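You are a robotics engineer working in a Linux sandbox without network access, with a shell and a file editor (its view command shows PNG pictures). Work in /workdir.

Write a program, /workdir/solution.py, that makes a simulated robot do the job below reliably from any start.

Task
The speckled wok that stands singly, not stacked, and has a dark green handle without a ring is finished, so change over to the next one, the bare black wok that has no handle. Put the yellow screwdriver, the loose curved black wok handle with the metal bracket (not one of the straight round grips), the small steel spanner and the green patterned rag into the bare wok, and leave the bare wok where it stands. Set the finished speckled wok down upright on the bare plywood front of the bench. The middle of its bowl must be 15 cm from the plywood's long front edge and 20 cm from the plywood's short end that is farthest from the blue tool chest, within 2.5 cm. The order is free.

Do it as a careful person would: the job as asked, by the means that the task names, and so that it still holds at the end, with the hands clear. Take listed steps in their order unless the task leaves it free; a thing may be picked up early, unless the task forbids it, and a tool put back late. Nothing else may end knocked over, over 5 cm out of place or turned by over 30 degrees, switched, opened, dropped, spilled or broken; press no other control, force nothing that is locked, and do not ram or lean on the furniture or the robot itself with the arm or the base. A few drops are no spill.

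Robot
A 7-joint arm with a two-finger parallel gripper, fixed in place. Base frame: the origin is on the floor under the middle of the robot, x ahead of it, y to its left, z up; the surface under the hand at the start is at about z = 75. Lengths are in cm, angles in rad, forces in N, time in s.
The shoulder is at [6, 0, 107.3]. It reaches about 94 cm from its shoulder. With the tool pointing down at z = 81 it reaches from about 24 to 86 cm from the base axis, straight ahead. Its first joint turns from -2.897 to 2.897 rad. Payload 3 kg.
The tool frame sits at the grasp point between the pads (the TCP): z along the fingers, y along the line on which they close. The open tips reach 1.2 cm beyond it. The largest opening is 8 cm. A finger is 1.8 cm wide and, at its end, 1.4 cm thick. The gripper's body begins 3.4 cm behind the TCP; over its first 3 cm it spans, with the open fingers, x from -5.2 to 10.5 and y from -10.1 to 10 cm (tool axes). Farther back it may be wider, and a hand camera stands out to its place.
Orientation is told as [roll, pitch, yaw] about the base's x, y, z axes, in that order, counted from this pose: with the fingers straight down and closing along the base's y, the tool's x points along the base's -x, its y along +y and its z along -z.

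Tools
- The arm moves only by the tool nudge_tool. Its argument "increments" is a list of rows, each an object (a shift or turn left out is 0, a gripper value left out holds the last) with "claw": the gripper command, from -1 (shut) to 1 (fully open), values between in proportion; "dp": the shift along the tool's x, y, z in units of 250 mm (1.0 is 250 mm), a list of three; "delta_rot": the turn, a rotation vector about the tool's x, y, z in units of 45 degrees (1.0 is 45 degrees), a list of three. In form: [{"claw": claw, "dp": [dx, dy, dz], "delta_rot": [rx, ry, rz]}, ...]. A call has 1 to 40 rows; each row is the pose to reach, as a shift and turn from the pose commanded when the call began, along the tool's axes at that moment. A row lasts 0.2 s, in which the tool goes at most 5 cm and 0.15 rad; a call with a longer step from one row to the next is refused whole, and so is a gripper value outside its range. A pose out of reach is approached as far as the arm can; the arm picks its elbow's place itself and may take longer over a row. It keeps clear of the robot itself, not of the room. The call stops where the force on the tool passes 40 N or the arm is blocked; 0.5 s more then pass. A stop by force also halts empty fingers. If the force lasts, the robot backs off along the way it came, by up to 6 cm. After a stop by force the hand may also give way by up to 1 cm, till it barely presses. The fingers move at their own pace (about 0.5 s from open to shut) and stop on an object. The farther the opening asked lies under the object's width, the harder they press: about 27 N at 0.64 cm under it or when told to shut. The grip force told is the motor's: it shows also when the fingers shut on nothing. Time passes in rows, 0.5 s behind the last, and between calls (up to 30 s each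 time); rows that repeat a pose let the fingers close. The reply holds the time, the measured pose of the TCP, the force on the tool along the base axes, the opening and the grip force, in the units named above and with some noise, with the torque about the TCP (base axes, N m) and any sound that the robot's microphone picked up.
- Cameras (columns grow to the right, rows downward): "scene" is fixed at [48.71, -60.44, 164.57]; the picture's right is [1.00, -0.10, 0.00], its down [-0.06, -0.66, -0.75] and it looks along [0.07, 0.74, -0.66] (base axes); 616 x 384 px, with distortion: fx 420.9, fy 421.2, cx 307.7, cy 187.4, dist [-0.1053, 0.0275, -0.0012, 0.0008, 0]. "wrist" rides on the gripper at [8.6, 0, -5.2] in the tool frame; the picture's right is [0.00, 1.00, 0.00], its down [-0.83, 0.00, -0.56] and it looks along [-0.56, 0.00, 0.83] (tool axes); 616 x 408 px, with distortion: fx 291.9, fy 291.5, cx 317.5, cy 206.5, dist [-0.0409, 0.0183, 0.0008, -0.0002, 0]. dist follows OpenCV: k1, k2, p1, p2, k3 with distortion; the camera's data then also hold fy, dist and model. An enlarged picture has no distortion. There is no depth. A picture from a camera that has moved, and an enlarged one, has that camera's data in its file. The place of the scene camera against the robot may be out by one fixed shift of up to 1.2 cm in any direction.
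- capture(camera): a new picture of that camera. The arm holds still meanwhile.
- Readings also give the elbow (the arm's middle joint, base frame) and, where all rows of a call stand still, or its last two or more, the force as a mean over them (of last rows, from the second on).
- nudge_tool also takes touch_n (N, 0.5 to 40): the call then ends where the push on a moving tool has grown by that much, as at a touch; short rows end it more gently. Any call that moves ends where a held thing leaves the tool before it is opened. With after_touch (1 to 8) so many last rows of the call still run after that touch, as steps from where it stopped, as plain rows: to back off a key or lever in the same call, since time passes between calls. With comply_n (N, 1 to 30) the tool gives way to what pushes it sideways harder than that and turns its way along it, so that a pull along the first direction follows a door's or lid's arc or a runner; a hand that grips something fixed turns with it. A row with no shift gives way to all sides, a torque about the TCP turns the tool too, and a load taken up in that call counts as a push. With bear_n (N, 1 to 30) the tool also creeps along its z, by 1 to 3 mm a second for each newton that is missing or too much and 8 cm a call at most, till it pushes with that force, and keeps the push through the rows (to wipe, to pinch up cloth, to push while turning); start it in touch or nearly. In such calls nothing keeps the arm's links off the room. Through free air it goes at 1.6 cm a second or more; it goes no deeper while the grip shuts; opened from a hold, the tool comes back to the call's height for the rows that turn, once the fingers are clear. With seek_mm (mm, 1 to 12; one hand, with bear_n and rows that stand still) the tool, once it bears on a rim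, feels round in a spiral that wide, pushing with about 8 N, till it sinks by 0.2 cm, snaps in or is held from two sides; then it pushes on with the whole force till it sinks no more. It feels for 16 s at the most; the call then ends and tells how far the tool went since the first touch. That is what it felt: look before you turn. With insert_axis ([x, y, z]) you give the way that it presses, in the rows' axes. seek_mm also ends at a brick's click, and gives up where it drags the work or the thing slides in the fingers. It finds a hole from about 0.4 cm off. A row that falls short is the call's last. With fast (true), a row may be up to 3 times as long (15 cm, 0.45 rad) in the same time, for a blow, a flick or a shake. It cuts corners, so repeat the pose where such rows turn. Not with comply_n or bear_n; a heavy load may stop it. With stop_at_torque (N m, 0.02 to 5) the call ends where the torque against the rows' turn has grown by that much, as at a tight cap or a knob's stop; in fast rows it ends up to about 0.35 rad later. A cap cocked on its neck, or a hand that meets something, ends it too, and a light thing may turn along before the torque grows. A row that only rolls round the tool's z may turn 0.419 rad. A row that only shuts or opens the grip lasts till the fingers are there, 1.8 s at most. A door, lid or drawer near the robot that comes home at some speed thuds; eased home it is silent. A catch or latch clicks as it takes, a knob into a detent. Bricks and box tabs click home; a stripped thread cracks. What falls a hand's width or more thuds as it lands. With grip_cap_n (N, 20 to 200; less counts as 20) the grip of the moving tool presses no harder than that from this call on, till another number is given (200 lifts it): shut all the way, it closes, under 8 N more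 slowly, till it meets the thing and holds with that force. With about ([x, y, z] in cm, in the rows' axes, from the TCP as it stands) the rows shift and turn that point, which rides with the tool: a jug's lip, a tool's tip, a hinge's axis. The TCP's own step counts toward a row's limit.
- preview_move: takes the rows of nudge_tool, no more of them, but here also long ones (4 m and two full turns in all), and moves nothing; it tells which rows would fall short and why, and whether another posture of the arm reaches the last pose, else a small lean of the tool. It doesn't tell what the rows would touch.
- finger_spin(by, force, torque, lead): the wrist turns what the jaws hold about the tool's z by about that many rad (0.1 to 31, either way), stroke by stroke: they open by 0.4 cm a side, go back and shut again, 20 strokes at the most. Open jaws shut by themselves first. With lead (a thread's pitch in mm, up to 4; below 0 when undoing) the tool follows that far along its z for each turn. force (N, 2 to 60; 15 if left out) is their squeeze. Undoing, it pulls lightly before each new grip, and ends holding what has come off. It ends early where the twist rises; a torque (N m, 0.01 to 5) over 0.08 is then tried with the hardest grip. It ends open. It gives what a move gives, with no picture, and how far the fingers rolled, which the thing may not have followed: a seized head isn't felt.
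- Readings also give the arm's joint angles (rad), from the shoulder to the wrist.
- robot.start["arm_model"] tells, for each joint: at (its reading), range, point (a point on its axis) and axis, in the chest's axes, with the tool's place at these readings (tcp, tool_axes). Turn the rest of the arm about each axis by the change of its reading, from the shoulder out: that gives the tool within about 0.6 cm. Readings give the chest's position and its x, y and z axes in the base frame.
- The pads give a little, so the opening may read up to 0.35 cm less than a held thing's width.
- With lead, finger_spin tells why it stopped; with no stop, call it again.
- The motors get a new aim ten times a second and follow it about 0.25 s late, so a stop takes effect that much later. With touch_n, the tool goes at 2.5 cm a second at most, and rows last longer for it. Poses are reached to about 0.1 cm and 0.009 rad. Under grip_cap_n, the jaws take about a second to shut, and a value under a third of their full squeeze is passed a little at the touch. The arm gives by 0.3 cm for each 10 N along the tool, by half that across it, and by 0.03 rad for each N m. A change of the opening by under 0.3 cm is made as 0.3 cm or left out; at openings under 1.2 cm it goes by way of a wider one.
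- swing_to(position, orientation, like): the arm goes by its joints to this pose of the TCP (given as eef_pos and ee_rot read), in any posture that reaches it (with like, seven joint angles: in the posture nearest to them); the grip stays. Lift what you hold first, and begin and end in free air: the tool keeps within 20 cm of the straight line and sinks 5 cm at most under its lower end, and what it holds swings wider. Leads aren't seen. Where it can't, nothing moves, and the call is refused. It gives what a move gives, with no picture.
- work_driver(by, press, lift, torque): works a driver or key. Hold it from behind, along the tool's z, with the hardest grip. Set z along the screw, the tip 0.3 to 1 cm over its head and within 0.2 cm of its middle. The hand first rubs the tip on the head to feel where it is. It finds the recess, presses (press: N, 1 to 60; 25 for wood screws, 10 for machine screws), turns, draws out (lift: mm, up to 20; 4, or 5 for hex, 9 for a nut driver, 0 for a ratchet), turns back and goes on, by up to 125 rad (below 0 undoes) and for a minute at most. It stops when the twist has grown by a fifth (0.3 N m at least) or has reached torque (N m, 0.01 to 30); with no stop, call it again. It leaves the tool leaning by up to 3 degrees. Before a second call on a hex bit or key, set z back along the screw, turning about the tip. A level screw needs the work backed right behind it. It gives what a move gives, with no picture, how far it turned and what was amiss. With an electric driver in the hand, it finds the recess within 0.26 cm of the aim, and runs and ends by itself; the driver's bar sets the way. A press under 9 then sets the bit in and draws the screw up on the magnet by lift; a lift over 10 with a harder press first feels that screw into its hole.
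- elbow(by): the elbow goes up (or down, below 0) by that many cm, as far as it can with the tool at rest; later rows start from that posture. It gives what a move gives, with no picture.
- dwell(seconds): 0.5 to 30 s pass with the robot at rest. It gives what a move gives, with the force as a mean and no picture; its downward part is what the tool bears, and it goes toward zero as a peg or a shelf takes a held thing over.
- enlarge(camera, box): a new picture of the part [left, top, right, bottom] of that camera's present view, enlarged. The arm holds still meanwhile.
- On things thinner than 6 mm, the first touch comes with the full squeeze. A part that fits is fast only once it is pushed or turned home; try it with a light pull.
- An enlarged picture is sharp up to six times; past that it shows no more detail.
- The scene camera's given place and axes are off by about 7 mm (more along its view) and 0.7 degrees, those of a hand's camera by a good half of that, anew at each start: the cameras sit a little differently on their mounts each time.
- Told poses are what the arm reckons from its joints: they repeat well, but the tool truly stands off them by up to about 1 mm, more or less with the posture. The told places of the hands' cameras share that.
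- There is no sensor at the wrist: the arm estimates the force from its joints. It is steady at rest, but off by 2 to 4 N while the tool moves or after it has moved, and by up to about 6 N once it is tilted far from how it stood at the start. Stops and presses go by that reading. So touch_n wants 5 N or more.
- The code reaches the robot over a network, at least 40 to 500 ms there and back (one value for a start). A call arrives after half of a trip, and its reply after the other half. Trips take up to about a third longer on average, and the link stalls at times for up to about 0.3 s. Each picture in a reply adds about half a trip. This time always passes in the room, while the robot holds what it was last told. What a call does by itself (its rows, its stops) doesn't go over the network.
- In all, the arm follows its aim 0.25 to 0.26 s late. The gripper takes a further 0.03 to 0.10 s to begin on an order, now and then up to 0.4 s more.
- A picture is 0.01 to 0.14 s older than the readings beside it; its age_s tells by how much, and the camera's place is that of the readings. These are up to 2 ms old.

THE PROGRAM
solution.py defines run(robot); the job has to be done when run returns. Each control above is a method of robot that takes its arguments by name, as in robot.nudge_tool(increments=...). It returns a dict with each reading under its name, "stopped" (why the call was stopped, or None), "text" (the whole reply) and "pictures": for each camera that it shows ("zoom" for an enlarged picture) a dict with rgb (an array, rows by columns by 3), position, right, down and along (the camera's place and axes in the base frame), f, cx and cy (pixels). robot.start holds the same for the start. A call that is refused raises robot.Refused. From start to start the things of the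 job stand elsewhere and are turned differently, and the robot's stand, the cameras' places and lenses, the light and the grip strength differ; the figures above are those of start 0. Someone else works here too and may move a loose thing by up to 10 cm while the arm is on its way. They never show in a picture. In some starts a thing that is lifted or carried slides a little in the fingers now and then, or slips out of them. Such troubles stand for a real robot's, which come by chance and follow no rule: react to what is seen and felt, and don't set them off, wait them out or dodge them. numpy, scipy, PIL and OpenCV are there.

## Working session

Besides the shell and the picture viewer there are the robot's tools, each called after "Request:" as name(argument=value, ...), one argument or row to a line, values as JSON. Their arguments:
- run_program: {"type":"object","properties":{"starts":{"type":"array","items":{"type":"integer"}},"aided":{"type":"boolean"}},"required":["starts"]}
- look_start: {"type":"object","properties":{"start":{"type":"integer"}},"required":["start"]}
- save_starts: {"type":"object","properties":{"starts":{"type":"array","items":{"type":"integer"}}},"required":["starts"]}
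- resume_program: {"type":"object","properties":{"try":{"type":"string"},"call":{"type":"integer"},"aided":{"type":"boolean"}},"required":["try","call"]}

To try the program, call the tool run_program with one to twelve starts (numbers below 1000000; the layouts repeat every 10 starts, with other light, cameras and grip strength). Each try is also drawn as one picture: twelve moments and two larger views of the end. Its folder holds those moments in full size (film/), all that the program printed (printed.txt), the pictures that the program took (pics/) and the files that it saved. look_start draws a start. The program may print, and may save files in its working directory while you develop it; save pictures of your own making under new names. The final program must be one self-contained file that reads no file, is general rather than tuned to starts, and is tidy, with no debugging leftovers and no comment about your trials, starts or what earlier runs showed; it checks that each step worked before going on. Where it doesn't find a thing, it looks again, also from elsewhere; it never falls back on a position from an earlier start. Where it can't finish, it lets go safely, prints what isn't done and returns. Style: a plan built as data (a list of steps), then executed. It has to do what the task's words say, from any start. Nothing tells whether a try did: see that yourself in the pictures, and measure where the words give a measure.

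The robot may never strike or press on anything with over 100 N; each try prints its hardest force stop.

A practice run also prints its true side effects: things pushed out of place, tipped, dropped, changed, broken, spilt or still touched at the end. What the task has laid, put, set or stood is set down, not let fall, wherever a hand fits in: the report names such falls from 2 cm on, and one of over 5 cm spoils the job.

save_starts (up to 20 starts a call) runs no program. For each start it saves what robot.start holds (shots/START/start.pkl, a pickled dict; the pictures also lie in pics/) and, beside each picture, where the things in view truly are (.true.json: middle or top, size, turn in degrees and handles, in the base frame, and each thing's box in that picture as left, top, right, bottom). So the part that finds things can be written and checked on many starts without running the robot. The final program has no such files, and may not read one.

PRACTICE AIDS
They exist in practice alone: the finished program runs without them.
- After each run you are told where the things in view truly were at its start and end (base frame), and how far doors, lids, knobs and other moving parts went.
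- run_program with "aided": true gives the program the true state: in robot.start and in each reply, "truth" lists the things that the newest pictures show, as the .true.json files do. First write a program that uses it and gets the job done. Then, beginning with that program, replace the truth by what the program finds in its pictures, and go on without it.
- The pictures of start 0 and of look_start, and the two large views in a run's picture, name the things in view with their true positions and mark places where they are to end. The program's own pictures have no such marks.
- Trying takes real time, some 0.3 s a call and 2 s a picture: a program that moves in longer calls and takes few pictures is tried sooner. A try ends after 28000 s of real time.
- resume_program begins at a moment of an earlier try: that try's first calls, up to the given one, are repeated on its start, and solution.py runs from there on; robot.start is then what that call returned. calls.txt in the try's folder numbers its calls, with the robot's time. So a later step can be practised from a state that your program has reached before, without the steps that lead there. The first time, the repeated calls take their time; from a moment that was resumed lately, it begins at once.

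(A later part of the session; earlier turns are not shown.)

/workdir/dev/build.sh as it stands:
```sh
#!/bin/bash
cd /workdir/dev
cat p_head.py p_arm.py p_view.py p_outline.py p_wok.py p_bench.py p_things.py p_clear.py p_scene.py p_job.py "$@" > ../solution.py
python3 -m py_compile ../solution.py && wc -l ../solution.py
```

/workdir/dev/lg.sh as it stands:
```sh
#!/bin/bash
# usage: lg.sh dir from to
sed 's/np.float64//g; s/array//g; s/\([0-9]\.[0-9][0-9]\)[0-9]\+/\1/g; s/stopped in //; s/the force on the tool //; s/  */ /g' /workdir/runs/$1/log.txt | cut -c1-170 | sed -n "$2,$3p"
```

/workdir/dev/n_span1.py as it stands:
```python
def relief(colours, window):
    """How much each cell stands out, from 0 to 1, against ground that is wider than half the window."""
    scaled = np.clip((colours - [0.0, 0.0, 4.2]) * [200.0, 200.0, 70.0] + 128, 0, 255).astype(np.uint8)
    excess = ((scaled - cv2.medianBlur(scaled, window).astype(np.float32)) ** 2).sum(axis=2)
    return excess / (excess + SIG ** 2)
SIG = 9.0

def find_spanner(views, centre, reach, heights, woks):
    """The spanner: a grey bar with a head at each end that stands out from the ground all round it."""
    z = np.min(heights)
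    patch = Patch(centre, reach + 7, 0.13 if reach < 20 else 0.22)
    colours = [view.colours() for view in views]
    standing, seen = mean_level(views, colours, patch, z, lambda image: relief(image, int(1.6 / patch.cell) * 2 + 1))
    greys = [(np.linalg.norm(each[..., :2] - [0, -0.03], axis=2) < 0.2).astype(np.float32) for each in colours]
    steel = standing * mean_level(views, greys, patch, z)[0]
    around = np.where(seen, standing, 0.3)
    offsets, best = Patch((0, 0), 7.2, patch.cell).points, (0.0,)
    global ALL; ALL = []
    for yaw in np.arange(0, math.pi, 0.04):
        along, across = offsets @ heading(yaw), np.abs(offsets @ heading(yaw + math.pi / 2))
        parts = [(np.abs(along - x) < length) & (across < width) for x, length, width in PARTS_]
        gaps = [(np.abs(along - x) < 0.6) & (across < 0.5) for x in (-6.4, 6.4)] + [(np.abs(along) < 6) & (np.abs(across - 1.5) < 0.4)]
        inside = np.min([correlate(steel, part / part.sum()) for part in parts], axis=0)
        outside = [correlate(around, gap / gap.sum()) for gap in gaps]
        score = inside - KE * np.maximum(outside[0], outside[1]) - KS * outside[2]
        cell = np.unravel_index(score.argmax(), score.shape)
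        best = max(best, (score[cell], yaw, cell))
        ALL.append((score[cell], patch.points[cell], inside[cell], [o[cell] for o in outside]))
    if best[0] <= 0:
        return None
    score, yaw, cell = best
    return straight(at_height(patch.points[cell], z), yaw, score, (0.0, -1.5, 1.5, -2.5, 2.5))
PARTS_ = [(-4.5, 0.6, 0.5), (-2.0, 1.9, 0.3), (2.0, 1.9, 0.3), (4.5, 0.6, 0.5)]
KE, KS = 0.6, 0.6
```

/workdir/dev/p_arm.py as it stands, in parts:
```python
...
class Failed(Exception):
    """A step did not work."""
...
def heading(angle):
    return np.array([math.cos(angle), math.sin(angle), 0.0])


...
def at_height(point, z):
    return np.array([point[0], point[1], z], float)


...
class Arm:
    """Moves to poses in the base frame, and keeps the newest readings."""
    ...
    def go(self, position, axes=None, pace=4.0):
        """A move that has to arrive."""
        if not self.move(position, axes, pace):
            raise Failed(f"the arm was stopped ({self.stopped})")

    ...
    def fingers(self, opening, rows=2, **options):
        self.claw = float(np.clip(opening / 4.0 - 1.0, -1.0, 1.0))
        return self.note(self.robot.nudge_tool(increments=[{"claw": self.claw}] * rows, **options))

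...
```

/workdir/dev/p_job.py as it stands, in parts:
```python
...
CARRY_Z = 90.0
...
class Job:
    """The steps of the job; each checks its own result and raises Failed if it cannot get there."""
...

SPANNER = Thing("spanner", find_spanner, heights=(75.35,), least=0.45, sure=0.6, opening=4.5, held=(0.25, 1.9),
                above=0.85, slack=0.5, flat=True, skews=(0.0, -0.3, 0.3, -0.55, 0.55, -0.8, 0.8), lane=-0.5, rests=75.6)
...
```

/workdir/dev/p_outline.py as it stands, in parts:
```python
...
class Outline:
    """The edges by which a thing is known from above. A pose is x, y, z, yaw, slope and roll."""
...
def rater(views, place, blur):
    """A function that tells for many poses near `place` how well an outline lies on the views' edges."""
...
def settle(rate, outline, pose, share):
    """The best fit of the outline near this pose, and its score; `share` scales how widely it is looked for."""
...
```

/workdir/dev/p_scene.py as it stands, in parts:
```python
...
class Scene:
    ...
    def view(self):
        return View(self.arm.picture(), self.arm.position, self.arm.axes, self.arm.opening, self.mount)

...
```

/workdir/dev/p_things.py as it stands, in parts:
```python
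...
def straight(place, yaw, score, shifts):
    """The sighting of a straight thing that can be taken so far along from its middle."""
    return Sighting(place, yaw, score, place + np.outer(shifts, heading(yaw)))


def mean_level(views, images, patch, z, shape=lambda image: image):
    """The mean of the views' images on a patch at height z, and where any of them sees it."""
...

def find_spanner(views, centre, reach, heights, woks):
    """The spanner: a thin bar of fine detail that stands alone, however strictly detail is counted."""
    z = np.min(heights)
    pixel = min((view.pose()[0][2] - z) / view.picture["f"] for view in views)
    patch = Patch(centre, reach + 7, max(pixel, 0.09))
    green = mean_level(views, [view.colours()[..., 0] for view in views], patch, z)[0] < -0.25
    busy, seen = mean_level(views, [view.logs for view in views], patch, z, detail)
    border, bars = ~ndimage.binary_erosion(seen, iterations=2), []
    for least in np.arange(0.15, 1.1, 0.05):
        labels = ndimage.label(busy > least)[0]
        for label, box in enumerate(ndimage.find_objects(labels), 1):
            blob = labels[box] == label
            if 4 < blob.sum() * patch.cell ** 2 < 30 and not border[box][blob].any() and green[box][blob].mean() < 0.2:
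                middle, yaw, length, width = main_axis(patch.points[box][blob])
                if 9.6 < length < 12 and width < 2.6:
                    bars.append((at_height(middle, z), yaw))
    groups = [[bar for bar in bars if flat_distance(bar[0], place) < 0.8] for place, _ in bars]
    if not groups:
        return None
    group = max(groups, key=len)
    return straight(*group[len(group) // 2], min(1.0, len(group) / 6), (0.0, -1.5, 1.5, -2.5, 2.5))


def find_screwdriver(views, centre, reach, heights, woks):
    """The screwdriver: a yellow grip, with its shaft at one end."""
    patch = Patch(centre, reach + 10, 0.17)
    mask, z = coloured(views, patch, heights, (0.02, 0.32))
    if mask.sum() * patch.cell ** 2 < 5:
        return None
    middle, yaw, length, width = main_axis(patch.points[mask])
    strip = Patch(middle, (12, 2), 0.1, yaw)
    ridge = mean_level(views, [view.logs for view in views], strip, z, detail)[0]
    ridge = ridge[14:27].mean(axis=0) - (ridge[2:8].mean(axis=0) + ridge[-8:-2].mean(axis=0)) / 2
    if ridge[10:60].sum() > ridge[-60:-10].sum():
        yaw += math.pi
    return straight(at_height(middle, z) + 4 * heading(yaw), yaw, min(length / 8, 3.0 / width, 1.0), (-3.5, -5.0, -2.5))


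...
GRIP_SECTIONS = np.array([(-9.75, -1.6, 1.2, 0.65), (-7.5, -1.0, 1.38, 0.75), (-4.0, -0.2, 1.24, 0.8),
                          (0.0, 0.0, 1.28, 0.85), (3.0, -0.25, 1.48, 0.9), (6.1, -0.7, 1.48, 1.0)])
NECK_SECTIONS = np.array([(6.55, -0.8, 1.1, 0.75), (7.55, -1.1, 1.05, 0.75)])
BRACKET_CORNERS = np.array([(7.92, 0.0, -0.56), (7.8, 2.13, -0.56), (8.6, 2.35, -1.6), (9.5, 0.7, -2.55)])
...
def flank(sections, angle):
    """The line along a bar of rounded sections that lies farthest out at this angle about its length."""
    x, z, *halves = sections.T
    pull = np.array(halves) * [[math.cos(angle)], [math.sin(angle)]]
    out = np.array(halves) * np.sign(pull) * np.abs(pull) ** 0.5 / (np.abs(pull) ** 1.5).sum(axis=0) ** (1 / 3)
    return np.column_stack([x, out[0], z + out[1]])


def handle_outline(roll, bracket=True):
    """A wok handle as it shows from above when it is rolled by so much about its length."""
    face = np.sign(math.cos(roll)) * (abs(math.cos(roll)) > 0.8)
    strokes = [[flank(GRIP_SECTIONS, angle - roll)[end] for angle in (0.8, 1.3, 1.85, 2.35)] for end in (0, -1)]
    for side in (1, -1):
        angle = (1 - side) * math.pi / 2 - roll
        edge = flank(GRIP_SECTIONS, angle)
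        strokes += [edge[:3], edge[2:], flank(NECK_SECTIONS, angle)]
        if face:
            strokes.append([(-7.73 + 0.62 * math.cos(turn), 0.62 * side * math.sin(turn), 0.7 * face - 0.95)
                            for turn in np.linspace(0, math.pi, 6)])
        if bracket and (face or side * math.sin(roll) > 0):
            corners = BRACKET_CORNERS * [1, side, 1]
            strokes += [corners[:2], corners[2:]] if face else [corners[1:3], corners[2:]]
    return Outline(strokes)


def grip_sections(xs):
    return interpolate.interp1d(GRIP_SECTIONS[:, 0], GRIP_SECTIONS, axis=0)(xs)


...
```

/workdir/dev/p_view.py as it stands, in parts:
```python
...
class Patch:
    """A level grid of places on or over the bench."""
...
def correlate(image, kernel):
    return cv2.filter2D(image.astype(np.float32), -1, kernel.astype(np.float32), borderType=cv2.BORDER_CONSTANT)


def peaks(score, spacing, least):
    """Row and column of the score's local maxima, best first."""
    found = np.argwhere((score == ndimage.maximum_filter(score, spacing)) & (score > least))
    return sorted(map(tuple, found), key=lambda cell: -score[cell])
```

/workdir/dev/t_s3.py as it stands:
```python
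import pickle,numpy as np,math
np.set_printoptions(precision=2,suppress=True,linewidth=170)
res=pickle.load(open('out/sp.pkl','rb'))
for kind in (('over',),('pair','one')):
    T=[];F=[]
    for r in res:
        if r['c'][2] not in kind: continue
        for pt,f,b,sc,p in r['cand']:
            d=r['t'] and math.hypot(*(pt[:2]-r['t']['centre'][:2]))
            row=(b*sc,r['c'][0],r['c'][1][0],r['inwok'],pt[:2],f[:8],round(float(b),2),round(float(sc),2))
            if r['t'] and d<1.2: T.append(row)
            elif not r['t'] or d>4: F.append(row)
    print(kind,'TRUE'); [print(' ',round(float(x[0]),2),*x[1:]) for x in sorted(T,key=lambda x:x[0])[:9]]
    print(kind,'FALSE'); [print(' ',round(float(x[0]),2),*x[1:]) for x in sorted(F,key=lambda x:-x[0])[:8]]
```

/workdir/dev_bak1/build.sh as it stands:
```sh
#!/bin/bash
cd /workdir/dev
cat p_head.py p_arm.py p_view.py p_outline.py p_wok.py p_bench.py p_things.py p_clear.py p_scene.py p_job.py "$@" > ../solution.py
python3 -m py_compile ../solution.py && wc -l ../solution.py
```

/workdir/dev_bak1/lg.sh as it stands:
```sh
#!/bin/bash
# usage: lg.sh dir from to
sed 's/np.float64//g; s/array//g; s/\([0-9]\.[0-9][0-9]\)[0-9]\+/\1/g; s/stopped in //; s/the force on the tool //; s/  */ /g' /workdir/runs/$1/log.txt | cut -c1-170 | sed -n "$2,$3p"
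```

```bash
cd /workdir; python3 - <<'EOF'
s=open('dev/p_things.py').read()
a=s.index("def find_spanner"); b=s.index("def find_screwdriver")
s=s[:a]+'''def relief(colours, window):
    """How much each cell stands out, from 0 to 1, against ground that is wider than half the window."""
    scaled = np.clip((colours - [0.0, 0.0, 4.2]) * [200.0, 200.0, 70.0] + 128, 0, 255).astype(np.uint8)
    excess = ((scaled - cv2.medianBlur(scaled, window).astype(np.float32)) ** 2).sum(axis=2)
    return excess / (excess + 9.0 ** 2)


def arc(x, radius, start, end, z=0.0):
    return [(x + radius * math.cos(angle), radius * math.sin(angle), z) for angle in np.linspace(start, end, 6)]


def mirrored(strokes):
    return [np.array(stroke) * [1, side, 1] for stroke in strokes for side in (1, -1)]


SPANNER_OUTLINE = Outline(mirrored([arc(-4.7, 0.56, 1.0, math.pi), arc(-4.7, 0.3, 0, math.pi), arc(4.45, 0.78, 0.1, 2.1),
                                    [(-4.1, 0.34, 0), (0, 0.39, 0)], [(0, 0.39, 0), (2.2, 0.42, 0), (3.6, 0.53, 0)]]))
# Boxes on the spanner, at its ends and at its sides: x, y, half length and half width.
SPANNER_PARTS = [(-4.5, 0, 0.6, 0.5), (-2.0, 0, 1.9, 0.3), (2.0, 0, 1.9, 0.3), (4.5, 0, 0.6, 0.5)]
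SPANNER_ENDS = [(-6.1, 0, 0.5, 0.5), (6.1, 0, 0.5, 0.5)]
SPANNER_SIDES = [(0, -1.5, 6.0, 0.4), (0, 1.5, 6.0, 0.4)]


def find_spanner(views, centre, reach, heights, woks):
    """The spanner: a grey bar that stands out from the ground all round it, with a ring and a head for ends."""
    z, patch = heights[0], Patch(centre, reach + 7, 0.16 if reach < 20 else 0.25)
    colours, window = [view.colours() for view in views], int(1.6 / patch.cell) * 2 + 1
    greys = [(np.linalg.norm(each[..., :2] - [0, -0.03], axis=2) < 0.2).astype(np.float32) for each in colours]
    standing, seen = mean_level(views, colours, patch, z, lambda image: relief(image, window))
    steel, clutter = standing * mean_level(views, greys, patch, z)[0], np.where(seen, standing, 0.3)
    offsets, yaws = Patch((0, 0), 7.2, patch.cell).points, np.arange(0, math.pi, 0.06)

    def means(image, boxes, yaw):
        local = offsets @ np.column_stack([heading(yaw), heading(yaw + math.pi / 2)])
        masks = [(np.abs(local - box[:2]) < box[2:]).all(axis=2) for box in boxes]
        return np.array([correlate(image, mask / mask.sum()) for mask in masks])

    bars = np.dstack([means(steel, SPANNER_PARTS, yaw).min(axis=0) - means(clutter, SPANNER_SIDES, yaw).mean(axis=0)
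                      - 0.4 * means(clutter, SPANNER_ENDS, yaw).mean(axis=0) for yaw in yaws])
    rough, fine = (rater(views, at_height(centre, z), blur) for blur in (0.13, 0.07))
    found = []
    for cell, flip in product(peaks(bars.max(axis=2), int(4 / patch.cell), 0.1)[:4], (0, math.pi)):
        place = at_height(patch.points[cell], z)
        pose, _ = settle(rough, SPANNER_OUTLINE, np.array([*place, yaws[bars[cell].argmax()] + flip, 0, 0]), 0.4)
        pose, match = settle(fine, SPANNER_OUTLINE, pose, 0.2)
        found.append(straight(place, pose[3], match * bars[cell].max(), (0.0, -1.5, 1.5, -2.5, 2.5)))
    return max(found, key=lambda each: each.score, default=None)


'''+s[b:]
a=s.index("def handle_outline"); b=s.index("def grip_sections")
s=s[:a]+'''def handle_outline(roll, bracket=True):
    """A wok handle as it shows from above when it is rolled by so much about its length."""
    strokes = [[flank(GRIP_SECTIONS, angle - roll)[end] for angle in (0.8, 1.3, 1.85, 2.35)] for end in (0, -1)]
    for angle in (-roll, math.pi - roll):
        edge = flank(GRIP_SECTIONS, angle)
        strokes += [edge[:3], edge[2:], flank(NECK_SECTIONS, angle)]
    if abs(math.cos(roll)) > 0.8:
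        hole = arc(-7.73, 0.62, 0, math.pi, math.copysign(0.7, math.cos(roll)) - 0.95)
        strokes += mirrored([hole] + bracket * [BRACKET_CORNERS[:2], BRACKET_CORNERS[2:]])
    elif bracket:
        corners = BRACKET_CORNERS * [1, math.copysign(1, math.sin(roll)), 1]
        strokes += [corners[1:3], corners[2:]]
    return Outline(strokes)


'''+s[b:]
open('dev/p_things.py','w').write(s)
s=open('dev/p_job.py').read()
s=s.replace("heights=(75.35,), least=0.45, sure=0.6","heights=(75.35,), least=0.3, sure=0.36")
open('dev/p_job.py','w').write(s)
EOF
dev/build.sh dbg.py; dev/lg.sh 015_start0 1 400 | sed -n '/find spanner/,/done: put the spanner/p' | sed -n 12,42p | cut -c1-150
```

```text
1469 ../solution.py
shot 12 run execute put_in approach
 find spanner [24.74 25.98 75.35] yaw 2.71 score 1.00 0.0s
 t 45.3 [24.4 25.95 84.53] [-0.4 0. -0. ] F [0.1, -0.7, -0.8] o 4.49 0.0 
 t 49.7 [24.48 26.01 77.72] [-0.4 0. -0. ] F [-0.5, 0.8, -0.8] o 4.49 0.0 
 t 52.2 [24.48 25.93 76.21] [-0.4 0. 0. ] row 9: changed by as much as was aske F [-1.2, -1.3, 4.8] o 4.49 0.0 
 t 53.2 [24.49 25.92 76.34] [-0.4 0. -0. ] F [-0.1, -0.6, -1.2] o 4.49 0.1 
 t 55.2 [24.49 25.93 76.35] [-0.4 -0. -0. ] F [0.2, -0.9, -0.9] o 0.66 27.4 
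 t 56.9 [24.45 25.91 84.26] [-0.41 0. 0. ] row 6: the held thing left the tool; the commanded pose is F [-0.4, -0.5, -1.8] o 0.0 19.1 
## spanner: it was lost while lifting
 t 58.5 [24.43 25.9 84.27] [-0.41 0. 0. ] F [-0.1, -0.2, -1.8] o 4.52 0.0 
 t 60.1 [24.41 25.89 87.26] [-0.41 0. 0. ] F [-0.2, -0.1, -0.1] o 4.52 0.0 
 t 61.7 [24.48 25.74 98.28] [-0.41 0. 0. ] F [-0.1, -0.6, -1.0] o 4.52 0.0 
 t 63.1 [24.44 25.78 98.27] [-0.41 0. 0. ] F [0.0, -0.5, -0.8] o 8.0 0.0 
 t 64.5 [22.78 26.19 99.48] [-0.14 0.15 0. ] F [-0.2, -0.5, -0.8] o 8.0 0.1 
shot 13 locate sight look_twice look
 MOVED spanner [24.5, 25.9, 75.2] [23.4, 26.5, 75.2] 2.0
 t 68.7 [25.23 24.41 99.47] [2.05 0.15 0. ] F [-0.4, 1.0, -0.3] o 8.0 0.1 
shot 14 locate sight look_twice look
 find_again W([48.73 18.93] r14.8 d8.0 s0.81) 0.0s
 find spanner [23.45 26.57 75.35] yaw 0.04 score 0.83 0.1s
 grasp [23.45 26.57 76.2 ] along 0.0 skew 0.0 pitch 0.0 gap 2.0
 t 73.2 [23.42 26.59 93. ] [ 0.04 -0. 0. ] F [-0.3, -0.2, -0.3] o 8.0 0.0 
 t 74.5 [23.42 26.59 93.01] [ 0.04 -0. 0. ] F [-0.2, -0.1, -0.1] o 4.49 0.1 
 t 76.0 [21.92 26.46 85.99] [ 0.04 -0. 0. ] F [-0.8, 0.1, -0.2] o 4.49 0.1 
shot 15 run execute put_in approach
 find spanner None 0.0s
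## spanner: it is no longer where it was seen
 t 78.0 [21.99 26.47 98.06] [ 0.04 -0. 0. ] F [-0.4, 0.3, -0.8] o 4.49 0.0 
 t 79.4 [22.01 26.48 98.05] [ 0.04 -0. 0. ] F [-0.6, 0.2, -0.3] o 8.0 0.1 
 t 80.6 [21.72 26.75 99.49] [-0.11 0.15 -0. ] F [-0.4, 0.2, -1.3] o 8.0 0.2 
shot 16 locate sight look_twice look
```

Request:
run_program(
  starts=[9,14,16,17],
  aided=true,
)

```text
start 9: the program ran to its end; ended at 333 s after 160 calls; force stops 0; side effects: none; picture: runs/016_start9/film.png
truly, at the start (base frame, cm): screwdriver middle [47.0, 65.0, 77.3], turned 51.0 degrees; bare wok middle [48.4, 18.7, 79.1], turned -45.0 degrees; wok handle middle [69.4, 44.7, 80.2], turned -133.0 degrees; spanner middle [19.9, 33.2, 75.2], turned -159.0 degrees; speckled wok middle [48.7, 62.6, 79.4], turned -29.0 degrees; plywood bench front top [47.0, 18.0, 75.0], turned -45.0 degrees; patterned rag middle [56.8, 46.6, 75.2], its own corners [[53.0, 40.8, 75.5], [50.9, 43.8, 75.3], [60.3, 52.0, 75.3], [62.5, 49.0, 75.5]], 41% lying open; screw middle [34.7, 68.6, 81.8], turned 60.0 degrees; screw middle [36.0, 69.8, 80.7], turned 61.0 degrees; screw middle [36.4, 71.5, 81.8], turned 60.0 degrees; wok handle middle [27.8, 74.4, 81.1], turned -29.0 degrees; eye bolt middle [62.6, 33.6, 79.1], turned -45.0 degrees; eye bolt middle [62.9, 36.3, 77.0], turned -45.0 degrees
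truly, at the end (base frame, cm): screwdriver middle [51.3, 18.7, 77.2], turned -43.0 degrees; bare wok middle [48.5, 18.8, 79.1], turned -45.0 degrees; wok handle middle [47.5, 21.3, 77.7], turned -134.0 degrees; spanner middle [48.0, 19.6, 75.5], turned -136.0 degrees; speckled wok middle [19.3, 47.3, 79.4], turned -27.0 degrees; plywood bench front top [47.0, 18.0, 75.0], turned -45.0 degrees; patterned rag middle [49.8, 18.1, 77.4], its own corners [[46.1, 12.5, 78.3], [44.5, 14.6, 76.2], [53.4, 23.3, 76.0], [54.6, 21.5, 79.1]], 26% lying open; wok handle middle [-2.2, 58.2, 81.1], turned -27.0 degrees
done: survey the bench
done: put the spanner into the bare wok
done: put the screwdriver into the bare wok
done: set the speckled wok on the plywood
done: put the loose handle into the bare wok
done: put the rag into the bare wok
done: check the speckled wok's place

start 14: the program ran to its end; ended at 336 s after 164 calls; force stops 0; side effects: none; picture: runs/016_start14/film.png
truly, at the start (base frame, cm): screwdriver middle [79.2, 22.8, 77.3], turned 6.0 degrees; bare wok middle [47.5, -11.0, 79.1], turned -90.0 degrees; wok handle middle [80.6, -7.5, 80.2], turned -178.0 degrees; spanner middle [40.4, 24.8, 75.2], turned -28.0 degrees; speckled wok middle [78.7, 19.8, 79.4], turned -74.0 degrees; plywood bench front top [46.0, -10.5, 75.0], turned -90.0 degrees; patterned rag middle [73.1, 2.8, 75.2], its own corners [[66.3, 1.4, 75.5], [67.0, 5.0, 75.3], [79.4, 4.1, 75.3], [78.8, 0.5, 75.5]], 41% lying open; eye bolt middle [68.0, -10.5, 79.1], turned -90.0 degrees; eye bolt middle [68.8, -13.8, 79.6], turned -90.0 degrees; eye bolt middle [70.1, -8.8, 77.0], turned -90.0 degrees; thin round grip middle [76.5, -10.5, 79.1], turned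 -90.0 degrees; eye bolt middle [70.7, -15.5, 77.0], turned -90.0 degrees
truly, at the end (base frame, cm): screwdriver middle [49.2, -12.7, 77.1], turned -89.0 degrees; bare wok middle [47.5, -11.0, 79.1], turned -90.0 degrees; wok handle middle [48.3, -9.0, 77.6], turned -177.0 degrees; spanner middle [48.2, -10.3, 75.5], turned 1.0 degrees; speckled wok middle [47.3, 29.7, 79.4], turned -72.0 degrees; plywood bench front top [46.0, -10.5, 75.0], turned -90.0 degrees; patterned rag middle [48.1, -12.1, 77.5], its own corners [[41.6, -13.3, 78.3], [42.0, -10.4, 76.5], [54.4, -11.1, 76.5], [53.9, -13.8, 78.7]], 31% lying open; screw middle [41.0, 43.6, 81.8], turned 18.0 degrees; wok handle middle [39.7, 52.5, 81.1], turned -71.0 degrees
done: survey the bench
done: put the spanner into the bare wok
done: put the screwdriver into the bare wok
done: set the speckled wok on the plywood
done: put the loose handle into the bare wok
done: put the rag into the bare wok
done: check the speckled wok's place

start 16: the program ran to its end; ended at 346 s after 163 calls; force stops 0; side effects: none; picture: runs/016_start16/film.png
truly, at the start (base frame, cm): screwdriver middle [39.9, 72.1, 77.3], turned 51.0 degrees; bare wok middle [41.4, 25.8, 79.1], turned -45.0 degrees; wok handle middle [62.3, 51.7, 80.2], turned -133.0 degrees; spanner middle [28.6, 44.7, 75.2], turned 130.0 degrees; speckled wok middle [41.6, 69.7, 79.4], turned -29.0 degrees; plywood bench front top [40.0, 25.1, 75.0], turned -45.0 degrees; patterned rag middle [49.7, 53.6, 75.2], its own corners [[45.9, 47.9, 75.5], [43.8, 50.9, 75.3], [53.3, 59.1, 75.3], [55.4, 56.1, 75.5]], 41% lying open; eye bolt middle [55.5, 40.7, 79.1], turned -45.0 degrees; eye bolt middle [58.4, 38.9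, 79.6], turned -45.0 degrees; eye bolt middle [55.9, 43.3, 77.0], turned -45.0 degrees; eye bolt middle [61.0, 39.1, 77.0], turned -45.0 degrees; eye bolt middle [62.0, 35.5, 77.0], turned -45.0 degrees; thin round grip middle [61.5, 46.7, 79.1], turned -45.0 degrees; thick round grip middle [64.4, 44.9, 79.6], turned -45.0 degrees; eyeless round grip middle [63.0, 45.9, 77.0], turned -45.0 degrees; thick round grip middle [61.9, 49.4, 77.0], turned -45.0 degrees
truly, at the end (base frame, cm): screwdriver middle [43.8, 25.8, 77.1], turned -44.0 degrees; bare wok middle [41.4, 25.8, 79.1], turned -45.0 degrees; wok handle middle [39.9, 28.6, 77.8], turned -129.0 degrees; spanner middle [41.3, 26.6, 75.5], turned -134.0 degrees; speckled wok middle [12.3, 54.4, 79.4], turned -27.0 degrees; plywood bench front top [40.0, 25.1, 75.0], turned -45.0 degrees; patterned rag middle [43.5, 24.4, 77.5], its own corners [[40.4, 18.5, 76.5], [38.3, 20.7, 78.0], [46.5, 30.0, 78.4], [48.6, 27.7, 76.7]], 31% lying open; screw middle [-2.1, 59.6, 81.8], turned 63.0 degrees; wok handle middle [-9.3, 65.1, 81.1], turned -26.0 degrees
done: survey the bench
done: put the spanner into the bare wok
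done: put the screwdriver into the bare wok
done: set the speckled wok on the plywood
done: put the loose handle into the bare wok
done: put the rag into the bare wok
done: check the speckled wok's place

start 17: the program ran to its end; ended at 314 s after 160 calls; force stops 0; side effects: none; picture: runs/016_start17/film.png
truly, at the start (base frame, cm): screwdriver middle [65.0, -39.9, 77.3], turned -39.0 degrees; bare wok middle [18.7, -41.4, 79.1], turned -135.0 degrees; wok handle middle [44.7, -62.3, 80.2], turned 137.0 degrees; spanner middle [44.8, -11.6, 75.2], turned 98.0 degrees; speckled wok middle [62.6, -41.6, 79.4], turned -119.0 degrees; plywood bench front top [18.0, -40.0, 75.0], turned -135.0 degrees; patterned rag middle [46.6, -49.7, 75.2], its own corners [[40.8, -45.9, 75.5], [43.8, -43.8, 75.3], [52.0, -53.3, 75.3], [49.0, -55.4, 75.5]], 41% lying open; wok handle middle [74.4, -20.7, 81.1], turned -119.0 degrees
truly, at the end (base frame, cm): screwdriver middle [18.4, -44.3, 77.2], turned -133.0 degrees; bare wok middle [18.7, -41.4, 79.1], turned -135.0 degrees; wok handle middle [21.3, -40.1, 77.8], turned 136.0 degrees; spanner middle [19.2, -41.1, 75.5], turned 136.0 degrees; speckled wok middle [47.2, -12.2, 79.4], turned -117.0 degrees; plywood bench front top [18.0, -40.0, 75.0], turned -135.0 degrees; patterned rag middle [17.9, -42.6, 77.5], its own corners [[12.3, -38.9, 78.3], [14.6, -37.5, 75.9], [23.3, -46.0, 76.5], [21.0, -47.8, 78.6]], 29% lying open; screw middle [52.4, 2.1, 81.8], turned -27.0 degrees; wok handle middle [57.9, 9.3, 81.1], turned -116.0 degrees
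done: survey the bench
done: put the spanner into the bare wok
done: put the screwdriver into the bare wok
done: set the speckled wok on the plywood
done: put the loose handle into the bare wok
done: put the rag into the bare wok
done: check the speckled wok's place
```

```bash
cd /workdir; cat > dev/x3.py <<'EOF'

_DONE = set()
_lay = Job.lay
def _rnd(self): return np.random.default_rng(int(abs(self.scene.goal[0]) * 1000) + len(_DONE))
def _drop(arm):
    arm.fingers(arm.opening + 1.2, rows=4); arm.fingers(0.0, rows=4)
def _lay2(self, thing, ahead):
    if thing.name not in _DONE:
        _DONE.add(thing.name); arm = self.arm
        share = _rnd(self).uniform(0.05, 0.85)
        arm.go(arm.position + share * (at_height(self.scene.bare.centre, CARRY_Z) - arm.position), pace=3)
        _drop(arm)
        raise Failed(f'DROPPED at {share:.2f}')
    _lay(self, thing, ahead)
Job.lay = _lay2
_go = Arm.go
def _go2(self, position, axes=None, pace=4.0):
    if pace == 1.5 and 'wok' not in _DONE:
        _DONE.add('wok')
        share = np.random.default_rng(int(abs(position[0]) * 1000)).uniform(0.05, 0.95)
        _go(self, self.position + share * (position - self.position), axes, pace)
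        self.fingers(5.0, rows=4); self.fingers(0.0, rows=4)
        raise Failed(f'DROPPED at {share:.2f}')
    _go(self, position, axes, pace)
Arm.go = _go2
EOF
dev/build.sh dbg.py x3.py
```

```text
1494 ../solution.py
```

Request:
run_program(
  starts=[21,22,23,25],
  aided=true,
)

```text
start 21: the program ran to its end; ended at 3240 s after 1154 calls; force stops 4, the hardest at 40 N; side effects: spanner was dropped, not set down; spanner was let fall 13 cm into its place; picture: runs/017_start21/film.png
truly, at the start (base frame, cm): screwdriver middle [43.4, 68.6, 77.3], turned 51.0 degrees; bare wok middle [44.9, 22.3, 79.1], turned -45.0 degrees; wok handle middle [65.8, 48.2, 80.2], turned -133.0 degrees; spanner middle [23.1, 32.3, 75.2], turned 72.0 degrees; speckled wok middle [45.2, 66.1, 79.4], turned -29.0 degrees; plywood bench front top [43.5, 21.6, 75.0], turned -45.0 degrees; patterned rag middle [53.2, 50.1, 75.2], its own corners [[49.4, 44.4, 75.5], [47.3, 47.4, 75.3], [56.8, 55.6, 75.3], [58.9, 52.6, 75.5]], 41% lying open; screw middle [31.1, 72.1, 81.8], turned 61.0 degrees; screw middle [32.5, 73.3, 80.7], turned 61.0 degrees; eye bolt middle [59.0, 37.2, 79.1], turned -45.0 degrees; screw middle [32.8, 75.1, 81.8], turned 60.0 degrees
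truly, at the end (base frame, cm): screwdriver middle [48.8, 22.8, 77.8], turned 133.0 degrees; bare wok middle [45.1, 22.0, 79.1], turned -45.0 degrees; wok handle middle [50.3, 42.5, 77.3], turned -129.0 degrees; spanner middle [27.8, 29.4, 75.2], turned 108.0 degrees; speckled wok middle [16.3, 52.2, 79.4], turned -23.0 degrees; plywood bench front top [43.5, 21.6, 75.0], turned -45.0 degrees; patterned rag middle [47.4, 26.6, 76.2], its own corners [[46.7, 18.1, 75.5], [43.6, 22.3, 75.5], [52.2, 30.5, 77.7], [50.0, 28.9, 76.3]], 57% lying open; eye bolt middle [59.1, 37.3, 78.7], turned -45.0 degrees; eye bolt middle [62.1, 35.2, 79.6], turned -45.0 degrees; eye bolt middle [59.1, 40.2, 77.0], turned -45.0 degrees; eye bolt middle [64.6, 35.4, 77.0], turned -45.0 degrees; eye bolt middle [65.6, 31.9, 77.0], turned -45.0 degrees; thin round grip middle [65.0, 43.3, 78.7], turned -45.0 degrees; thick round grip middle [68.1, 41.2, 79.6], turned -45.0 degrees; eyeless round grip middle [66.7, 42.2, 77.0], turned -45.0 degrees; thick round grip middle [65.1, 46.3, 77.0], turned -45.0 degrees
done: survey the bench
spanner: DROPPED at 0.16
spanner: it is no longer where it was seen
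failed: put the spanner into the bare wok: it was not found
screwdriver: the fingers did not get it
screwdriver: the fingers did not get it
screwdriver: DROPPED at 0.39
failed: put the screwdriver into the bare wok: it was not found
speckled wok: DROPPED at 0.56
done: set the speckled wok on the plywood
loose handle: DROPPED at 0.57
loose handle: the fingers did not get it
loose handle: it is no longer where it was seen
loose handle: the hand met something on its way down
loose handle: it is no longer where it was seen
loose handle: the hand met something on its way down
failed: put the loose handle into the bare wok: it was not found
rag: the hand met something on its way down
rag: the hand met something on its way down
rag: the fingers did not get it
rag: the hand met something on its way down
rag: the hand met something on its way down
rag: the hand met something on its way down
rag: the fingers did not get it
rag: DROPPED at 0.56
rag: the fingers did not get it
failed: put the rag into the bare wok: the fingers did not get it
done: check the speckled wok's place
spanner: it is no longer where it was seen
spanner: the fingers did not get it
failed: put the spanner into the bare wok: it was not found
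screwdriver: the fingers did not get it
done: put the screwdriver into the bare wok
loose handle: the fingers did not get it
loose handle: the hand met something on its way down
loose handle: the hand met something on its way down
loose handle: the fingers did not get it
loose handle: it is no longer where it was seen
failed: put the loose handle into the bare wok: it was not found
done: put the rag into the bare wok
NOT DONE: put the spanner into the bare wok
NOT DONE: put the loose handle into the bare wok

start 22: the program ran to its end; ended at 1206 s after 532 calls; force stops 1, the hardest at 40 N; side effects: screwdriver was let fall 3 cm into its place; picture: runs/017_start22/film.png
truly, at the start (base frame, cm): screwdriver middle [68.5, -36.4, 77.3], turned -39.0 degrees; bare wok middle [22.3, -37.8, 79.1], turned -135.0 degrees; wok handle middle [48.2, -58.8, 80.2], turned 137.0 degrees; spanner middle [46.0, -15.9, 75.2], turned -57.0 degrees; speckled wok middle [66.1, -38.1, 79.4], turned -119.0 degrees; plywood bench front top [21.6, -36.4, 75.0], turned -135.0 degrees; patterned rag middle [50.1, -46.2, 75.2], its own corners [[44.4, -42.4, 75.5], [47.3, -40.3, 75.3], [55.5, -49.7, 75.3], [52.6, -51.9, 75.5]], 41% lying open
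truly, at the end (base frame, cm): screwdriver middle [22.4, -40.4, 77.1], turned 39.0 degrees; bare wok middle [22.3, -37.8, 79.1], turned -135.0 degrees; wok handle middle [23.5, -36.5, 77.6], turned 134.0 degrees; spanner middle [21.8, -37.3, 75.6], turned -45.0 degrees; speckled wok middle [50.5, -8.6, 79.4], turned -122.0 degrees; plywood bench front top [21.6, -36.4, 75.0], turned -135.0 degrees; patterned rag middle [46.0, -46.8, 75.6], its own corners [[40.4, -42.4, 75.1], [40.3, -43.9, 75.2], [48.5, -53.1, 75.1], [47.3, -52.7, 75.1]], 36% lying open; eye bolt middle [37.4, -52.0, 78.2], turned -135.0 degrees; eye bolt middle [40.5, -51.7, 76.9], turned -135.0 degrees; eye bolt middle [35.2, -55.2, 79.6], turned -135.0 degrees; thin round grip middle [43.4, -58.0, 78.2], turned -135.0 degrees; thick round grip middle [46.5, -57.7, 76.9], turned -135.0 degrees; thick round grip middle [41.1, -61.1, 79.6], turned -135.0 degrees; clear screw tub middle [56.0, -55.7, 78.0], turned -135.0 degrees; eyeless round grip middle [42.0, -59.9, 76.9], turned -135.0 degrees; eye bolt middle [35.4, -57.6, 77.0], turned -135.0 degrees
done: survey the bench
spanner: DROPPED at 0.63
spanner: the fingers did not get it
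done: put the spanner into the bare wok
screwdriver: DROPPED at 0.79
done: put the screwdriver into the bare wok
speckled wok: DROPPED at 0.24
done: set the speckled wok on the plywood
loose handle: DROPPED at 0.05
done: put the loose handle into the bare wok
rag: DROPPED at 0.08
rag: the hand met something on its way down
rag: the hand met something on its way down
rag: the hand met something on its way down
rag: the hand met something on its way down
rag: the hand met something on its way down
rag: the hand met something on its way down
rag: the hand met something on its way down
rag: the hand met something on its way down
failed: put the rag into the bare wok: the hand met something on its way down
done: check the speckled wok's place
rag: the hand met something on its way down
rag: the hand met something on its way down
rag: the hand met something on its way down
rag: the hand met something on its way down
rag: the hand met something on its way down
rag: the hand met something on its way down
rag: the hand met something on its way down
rag: the hand met something on its way down
rag: the hand met something on its way down
failed: put the rag into the bare wok: the hand met something on its way down
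NOT DONE: put the rag into the bare wok

start 23: the program ran to its end; ended at 1316 s after 593 calls; force stops 1, the hardest at 40 N; side effects: spanner was dropped, not set down; spanner was let fall 11 cm into its place; picture: runs/017_start23/film.png
truly, at the start (base frame, cm): screwdriver middle [74.2, 12.7, 77.3], turned 6.0 degrees; bare wok middle [42.5, -21.0, 79.1], turned -90.0 degrees; wok handle middle [75.6, -17.5, 80.2], turned -178.0 degrees; spanner middle [46.0, 3.9, 75.2], turned -165.0 degrees; speckled wok middle [73.7, 9.8, 79.4], turned -75.0 degrees; plywood bench front top [41.0, -20.5, 75.0], turned -90.0 degrees; patterned rag middle [68.1, -7.2, 75.2], its own corners [[61.3, -8.6, 75.5], [62.0, -5.0, 75.3], [74.4, -5.9, 75.3], [73.8, -9.5, 75.5]], 41% lying open; eye bolt middle [63.0, -20.5, 79.1], turned -90.0 degrees; eye bolt middle [63.8, -23.8, 79.6], turned -90.0 degrees; eye bolt middle [65.1, -18.9, 77.0], turned -90.0 degrees; thin round grip middle [71.5, -20.5, 79.1], turned -90.0 degrees; eye bolt middle [65.7, -25.5, 77.0], turned -90.0 degrees; thick round grip middle [72.3, -23.8, 79.6], turned -90.0 degrees; eye bolt middle [63.9, -28.8, 77.0], turned -90.0 degrees; thick round grip middle [73.7, -18.9, 77.0], turned -90.0 degrees; screw middle [68.0, 23.9, 81.8], turned 15.0 degrees
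truly, at the end (base frame, cm): screwdriver middle [43.5, -19.5, 77.0], turned -88.0 degrees; bare wok middle [42.0, -20.9, 79.1], turned -91.0 degrees; wok handle middle [41.8, -17.8, 77.9], turned -173.0 degrees; spanner middle [40.8, -19.2, 75.6], turned 164.0 degrees; speckled wok middle [42.3, 18.7, 79.4], turned -54.0 degrees; plywood bench front top [41.0, -20.5, 75.0], turned -90.0 degrees; patterned rag middle [60.7, -12.3, 75.6], its own corners [[53.7, -15.3, 75.1], [54.7, -13.7, 75.2], [66.9, -13.5, 75.1], [66.2, -16.7, 75.1]], 49% lying open; eye bolt middle [63.1, -20.3, 78.6], turned -90.0 degrees; eye bolt middle [65.2, -18.3, 76.9], turned -90.0 degrees; eye bolt middle [63.9, -24.0, 79.6], turned -90.0 degrees; thin round grip middle [71.6, -20.3, 78.7], turned -90.0 degrees; thick round grip middle [72.3, -24.0, 79.6], turned -90.0 degrees; thick round grip middle [73.7, -18.3, 76.9], turned -90.0 degrees; eyeless round grip middle [72.0, -22.4, 77.0], turned -90.0 degrees; eye bolt middle [65.8, -25.7, 77.0], turned -90.0 degrees; clear screw tub middle [79.0, -9.9, 78.0], turned -90.0 degrees
done: survey the bench
spanner: DROPPED at 0.62
spanner: the fingers did not get it
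done: put the spanner into the bare wok
screwdriver: DROPPED at 0.72
done: put the screwdriver into the bare wok
speckled wok: DROPPED at 0.91
done: set the speckled wok on the plywood
loose handle: DROPPED at 0.81
loose handle: it could not be lowered into the wok
done: put the loose handle into the bare wok
rag: DROPPED at 0.29
rag: the hand met something on its way down
rag: the hand met something on its way down
rag: the hand met something on its way down
rag: the hand met something on its way down
rag: the hand met something on its way down
rag: the hand met something on its way down
rag: the hand met something on its way down
rag: the hand met something on its way down
failed: put the rag into the bare wok: the hand met something on its way down
done: check the speckled wok's place
rag: the hand met something on its way down
rag: the hand met something on its way down
rag: the hand met something on its way down
rag: the hand met something on its way down
rag: the hand met something on its way down
rag: the hand met something on its way down
rag: the hand met something on its way down
rag: the hand met something on its way down
rag: the hand met something on its way down
failed: put the rag into the bare wok: the hand met something on its way down
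NOT DONE: put the rag into the bare wok

start 25: the program ran to its end; ended at 632 s after 306 calls; force stops 0; side effects: none; picture: runs/017_start25/film.png
truly, at the start (base frame, cm): screwdriver middle [46.9, 65.0, 77.3], turned 51.0 degrees; bare wok middle [48.4, 18.8, 79.1], turned -45.0 degrees; wok handle middle [69.4, 44.7, 80.2], turned -133.0 degrees; spanner middle [24.9, 50.9, 75.2], turned -17.0 degrees; speckled wok middle [48.7, 62.6, 79.4], turned -29.0 degrees; plywood bench front top [47.0, 18.0, 75.0], turned -45.0 degrees; patterned rag middle [56.7, 46.6, 75.2], its own corners [[53.0, 40.9, 75.5], [50.9, 43.8, 75.3], [60.3, 52.0, 75.3], [62.5, 49.1, 75.5]], 41% lying open; screw middle [34.7, 68.6, 81.8], turned 61.0 degrees; screw middle [36.3, 71.5, 81.8], turned 60.0 degrees; wok handle middle [27.7, 74.4, 81.1], turned -29.0 degrees
truly, at the end (base frame, cm): screwdriver middle [51.3, 18.4, 77.1], turned -51.0 degrees; bare wok middle [48.8, 18.5, 79.1], turned -46.0 degrees; wok handle middle [46.8, 20.3, 77.8], turned 39.0 degrees; spanner middle [49.6, 20.1, 75.6], turned 46.0 degrees; speckled wok middle [19.4, 47.1, 79.4], turned -33.0 degrees; plywood bench front top [47.0, 18.0, 75.0], turned -45.0 degrees; patterned rag middle [50.2, 16.9, 77.7], its own corners [[46.0, 11.9, 75.5], [46.5, 12.4, 77.7], [53.8, 21.7, 76.5], [52.7, 21.6, 75.7]], 34% lying open; wok handle middle [-0.9, 60.0, 81.1], turned -32.0 degrees
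done: survey the bench
spanner: DROPPED at 0.51
spanner: the fingers did not get it
done: put the spanner into the bare wok
screwdriver: DROPPED at 0.60
done: put the screwdriver into the bare wok
speckled wok: DROPPED at 0.35
done: set the speckled wok on the plywood
loose handle: DROPPED at 0.23
done: put the loose handle into the bare wok
rag: DROPPED at 0.82
rag: it is no longer where it was seen
done: put the rag into the bare wok
done: check the speckled wok's place
```

```bash
cd /workdir; cat > dev/ev.sh <<'EOF'
#!/bin/bash
# usage: ev.sh dir 'from regex' 'to regex' [maxlines] : compact events
/workdir/dev/lg.sh $1 1 99999 | sed -n "/$2/,/$3/p" | awk '/^shot/{n=$2; next} /find_again|TRUE|handle_bearing/{next} /^ t /{ if ($0 ~ /row|stop|block|heard|sound/) print; next} {print "#" n $0}' | sed 's/changed by as much as was aske/touch/; s/ [0-9.]*s$//' | cut -c1-135 | head -${4:-40}
EOF
chmod +x dev/ev.sh; dev/ev.sh 017_start21 'spanner: DROPPED' 'failed: put the spanner' 16;  dev/ev.sh 017_start21 'find screwdriver' 'failed: put the screw' 34; grep -h '40 N\|passed' runs/017_start2*/log.txt | cut -c1-170
```

```text
### spanner: DROPPED at 0.16
#13 MOVED spanner [23.1, 32.3, 75.2] [27.8, 29.4, 75.2] 108.0
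#14 find spanner [27.69 29.7 75.35] yaw 1.88 score 0.36
#14 grasp [28.45 27.32 84.44] along -2.5 skew 0.0 pitch 0.0 gap 2.0
#15 find spanner [27.53 29.86 75.35] yaw -1.33 score 0.14
#15## spanner: it is no longer where it was seen
#17 find spanner [27.69 29.86 75.35] yaw 1.87 score 0.32
#19 find spanner [27.69 29.86 75.35] yaw 1.88 score 0.28
#19 find spanner [23.21 32.42 75.35] yaw 1.25 score 0.51
#21 find spanner [29.74 59.13 75.35] yaw 2.60 score 0.11
#23 find spanner [87.4 61.41 75.35] yaw -1.29 score 0.07
#25 find spanner [30.28 53.05 75.35] yaw 2.41 score 0.10
#27 find spanner [60.83 35.67 75.35] yaw 2.26 score 0.15
#29 find spanner [17.88 90.34 75.35] yaw 2.79 score 0.16
#31 find spanner [-6.56 57.28 75.35] yaw 0.76 score 0.11
#33 find spanner [69.52 15.4 75.35] yaw 2.45 score 0.17
# find screwdriver [43.75 68.57 76.6 ] yaw 2.38 score 1.00
#37 find screwdriver [43.51 68.45 77. ] yaw 2.45 score 1.00
#37 grasp [46.2 66.2 76.5] along -3.5 skew 0.0 pitch 0.0 gap 1.02
#38 find screwdriver [43.26 68.54 77. ] yaw 2.46 score 1.00
 t 218.3 [46.17 66.23 76.61] [ 2.45 -0. 0. ] row 1: passed its limit at 40 N (the F [-1.5, 0.1, 1.4] o 3.8 0.0 
#38## screwdriver: the fingers did not get it
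#40 find screwdriver [43.48 68.31 77. ] yaw 2.44 score 1.00
#40 grasp [47.28 65.06 76.5 ] along -5.0 skew -3.14 pitch 0.0 gap 1.0
#41 find screwdriver [43.52 68.38 77. ] yaw 2.46 score 1.00
 t 244.4 [47.28 65.03 76.58] [-0.7 0. 0. ] row 1: passed its limit at 40 N (the F [-1.5, -0.9, 0.5] o 3.49 0.0 
#41## screwdriver: the fingers did not get it
#43 find screwdriver [43.28 68.25 77.4 ] yaw 2.42 score 1.00
#43 grasp [45.91 65.94 76.9 ] along -3.5 skew 3.14 pitch 0.0 gap 1.5
#44 find screwdriver [43.14 68.48 77.4 ] yaw 2.44 score 1.00
 t 280.2 [45.51 48.74 89.96] [-0.72 0. 0. ] F [-0.3, -0.9, 1.3] o 3.24 0.0 ['heard: thud']
#44## screwdriver: DROPPED at 0.39
#45 MOVED screwdriver [43.3, 68.4, 77.3] [33.6, 55.2, 76.1] -105.0
#46 find screwdriver None
#48 find screwdriver None
#48 find screwdriver [43.75 68.57 76.6 ] yaw 2.38 score 1.00
#50 find screwdriver [48.05 50.19 80.2 ] yaw -0.16 score 0.54
#52 find screwdriver None
#54 find screwdriver [33.73 54.92 76.2 ] yaw 2.89 score 1.00
#56 find screwdriver None
#58 find screwdriver [33.84 49.71 79.8 ] yaw 3.13 score 0.89
#60 find screwdriver None
#62 find screwdriver None
#64 find screwdriver [30.69 56.03 76.6 ] yaw 2.84 score 0.57
#66 find screwdriver None
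#68 find screwdriver None
#70 find screwdriver None
#70## failed: put the screwdriver into the bare wok: it was not found
#70 find screwdriver [43.75 68.57 76.6 ] yaw 2.38 score 1.00
#244 find screwdriver [33.31 47.4 75.8 ] yaw -2.63 score 1.00
   t 218.3 [46.17 66.23 76.61] [ 2.45 -0.    0.  ] stopped in row 1: the force on the tool passed its limit at 40 N (the  F [-1.5, 0.1, 1.4] o 3.8 0.0 
   t 244.4 [47.28 65.03 76.58] [-0.7  0.   0. ] stopped in row 1: the force on the tool passed its limit at 40 N (the  F [-1.5, -0.9, 0.5] o 3.49 0.0 
   t 1896.1 [38.43 50.19 76.24] [-2.92  0.    0.  ] stopped in row 1: the force on the tool passed its limit at 40 N (the  F [-2.6, -1.6, 3.9] o 3.78 0.0 
   t 2683.6 [50.78 42.99 76.27] [-2.25  0.   -0.  ] stopped in row 1: the force on the tool passed its limit at 40 N (the  F [-3.0, -0.4, 4.0] o 3.56 0.1 
   t 722.7 [ 49.97 -46.09  76.25] [-0.86  0.   -0.  ] stopped in row 12: the force on the tool passed its limit at 40 N (the F [-1.1, -0.5, -0.4] o 7.5 0.1 
   t 767.0 [67.81 -7.26 76.31] [-0.07  0.    0.  ] stopped in row 12: the force on the tool passed its limit at 40 N (the F [0.1, -1.2, 0.7] o 7.45 0.0 
```

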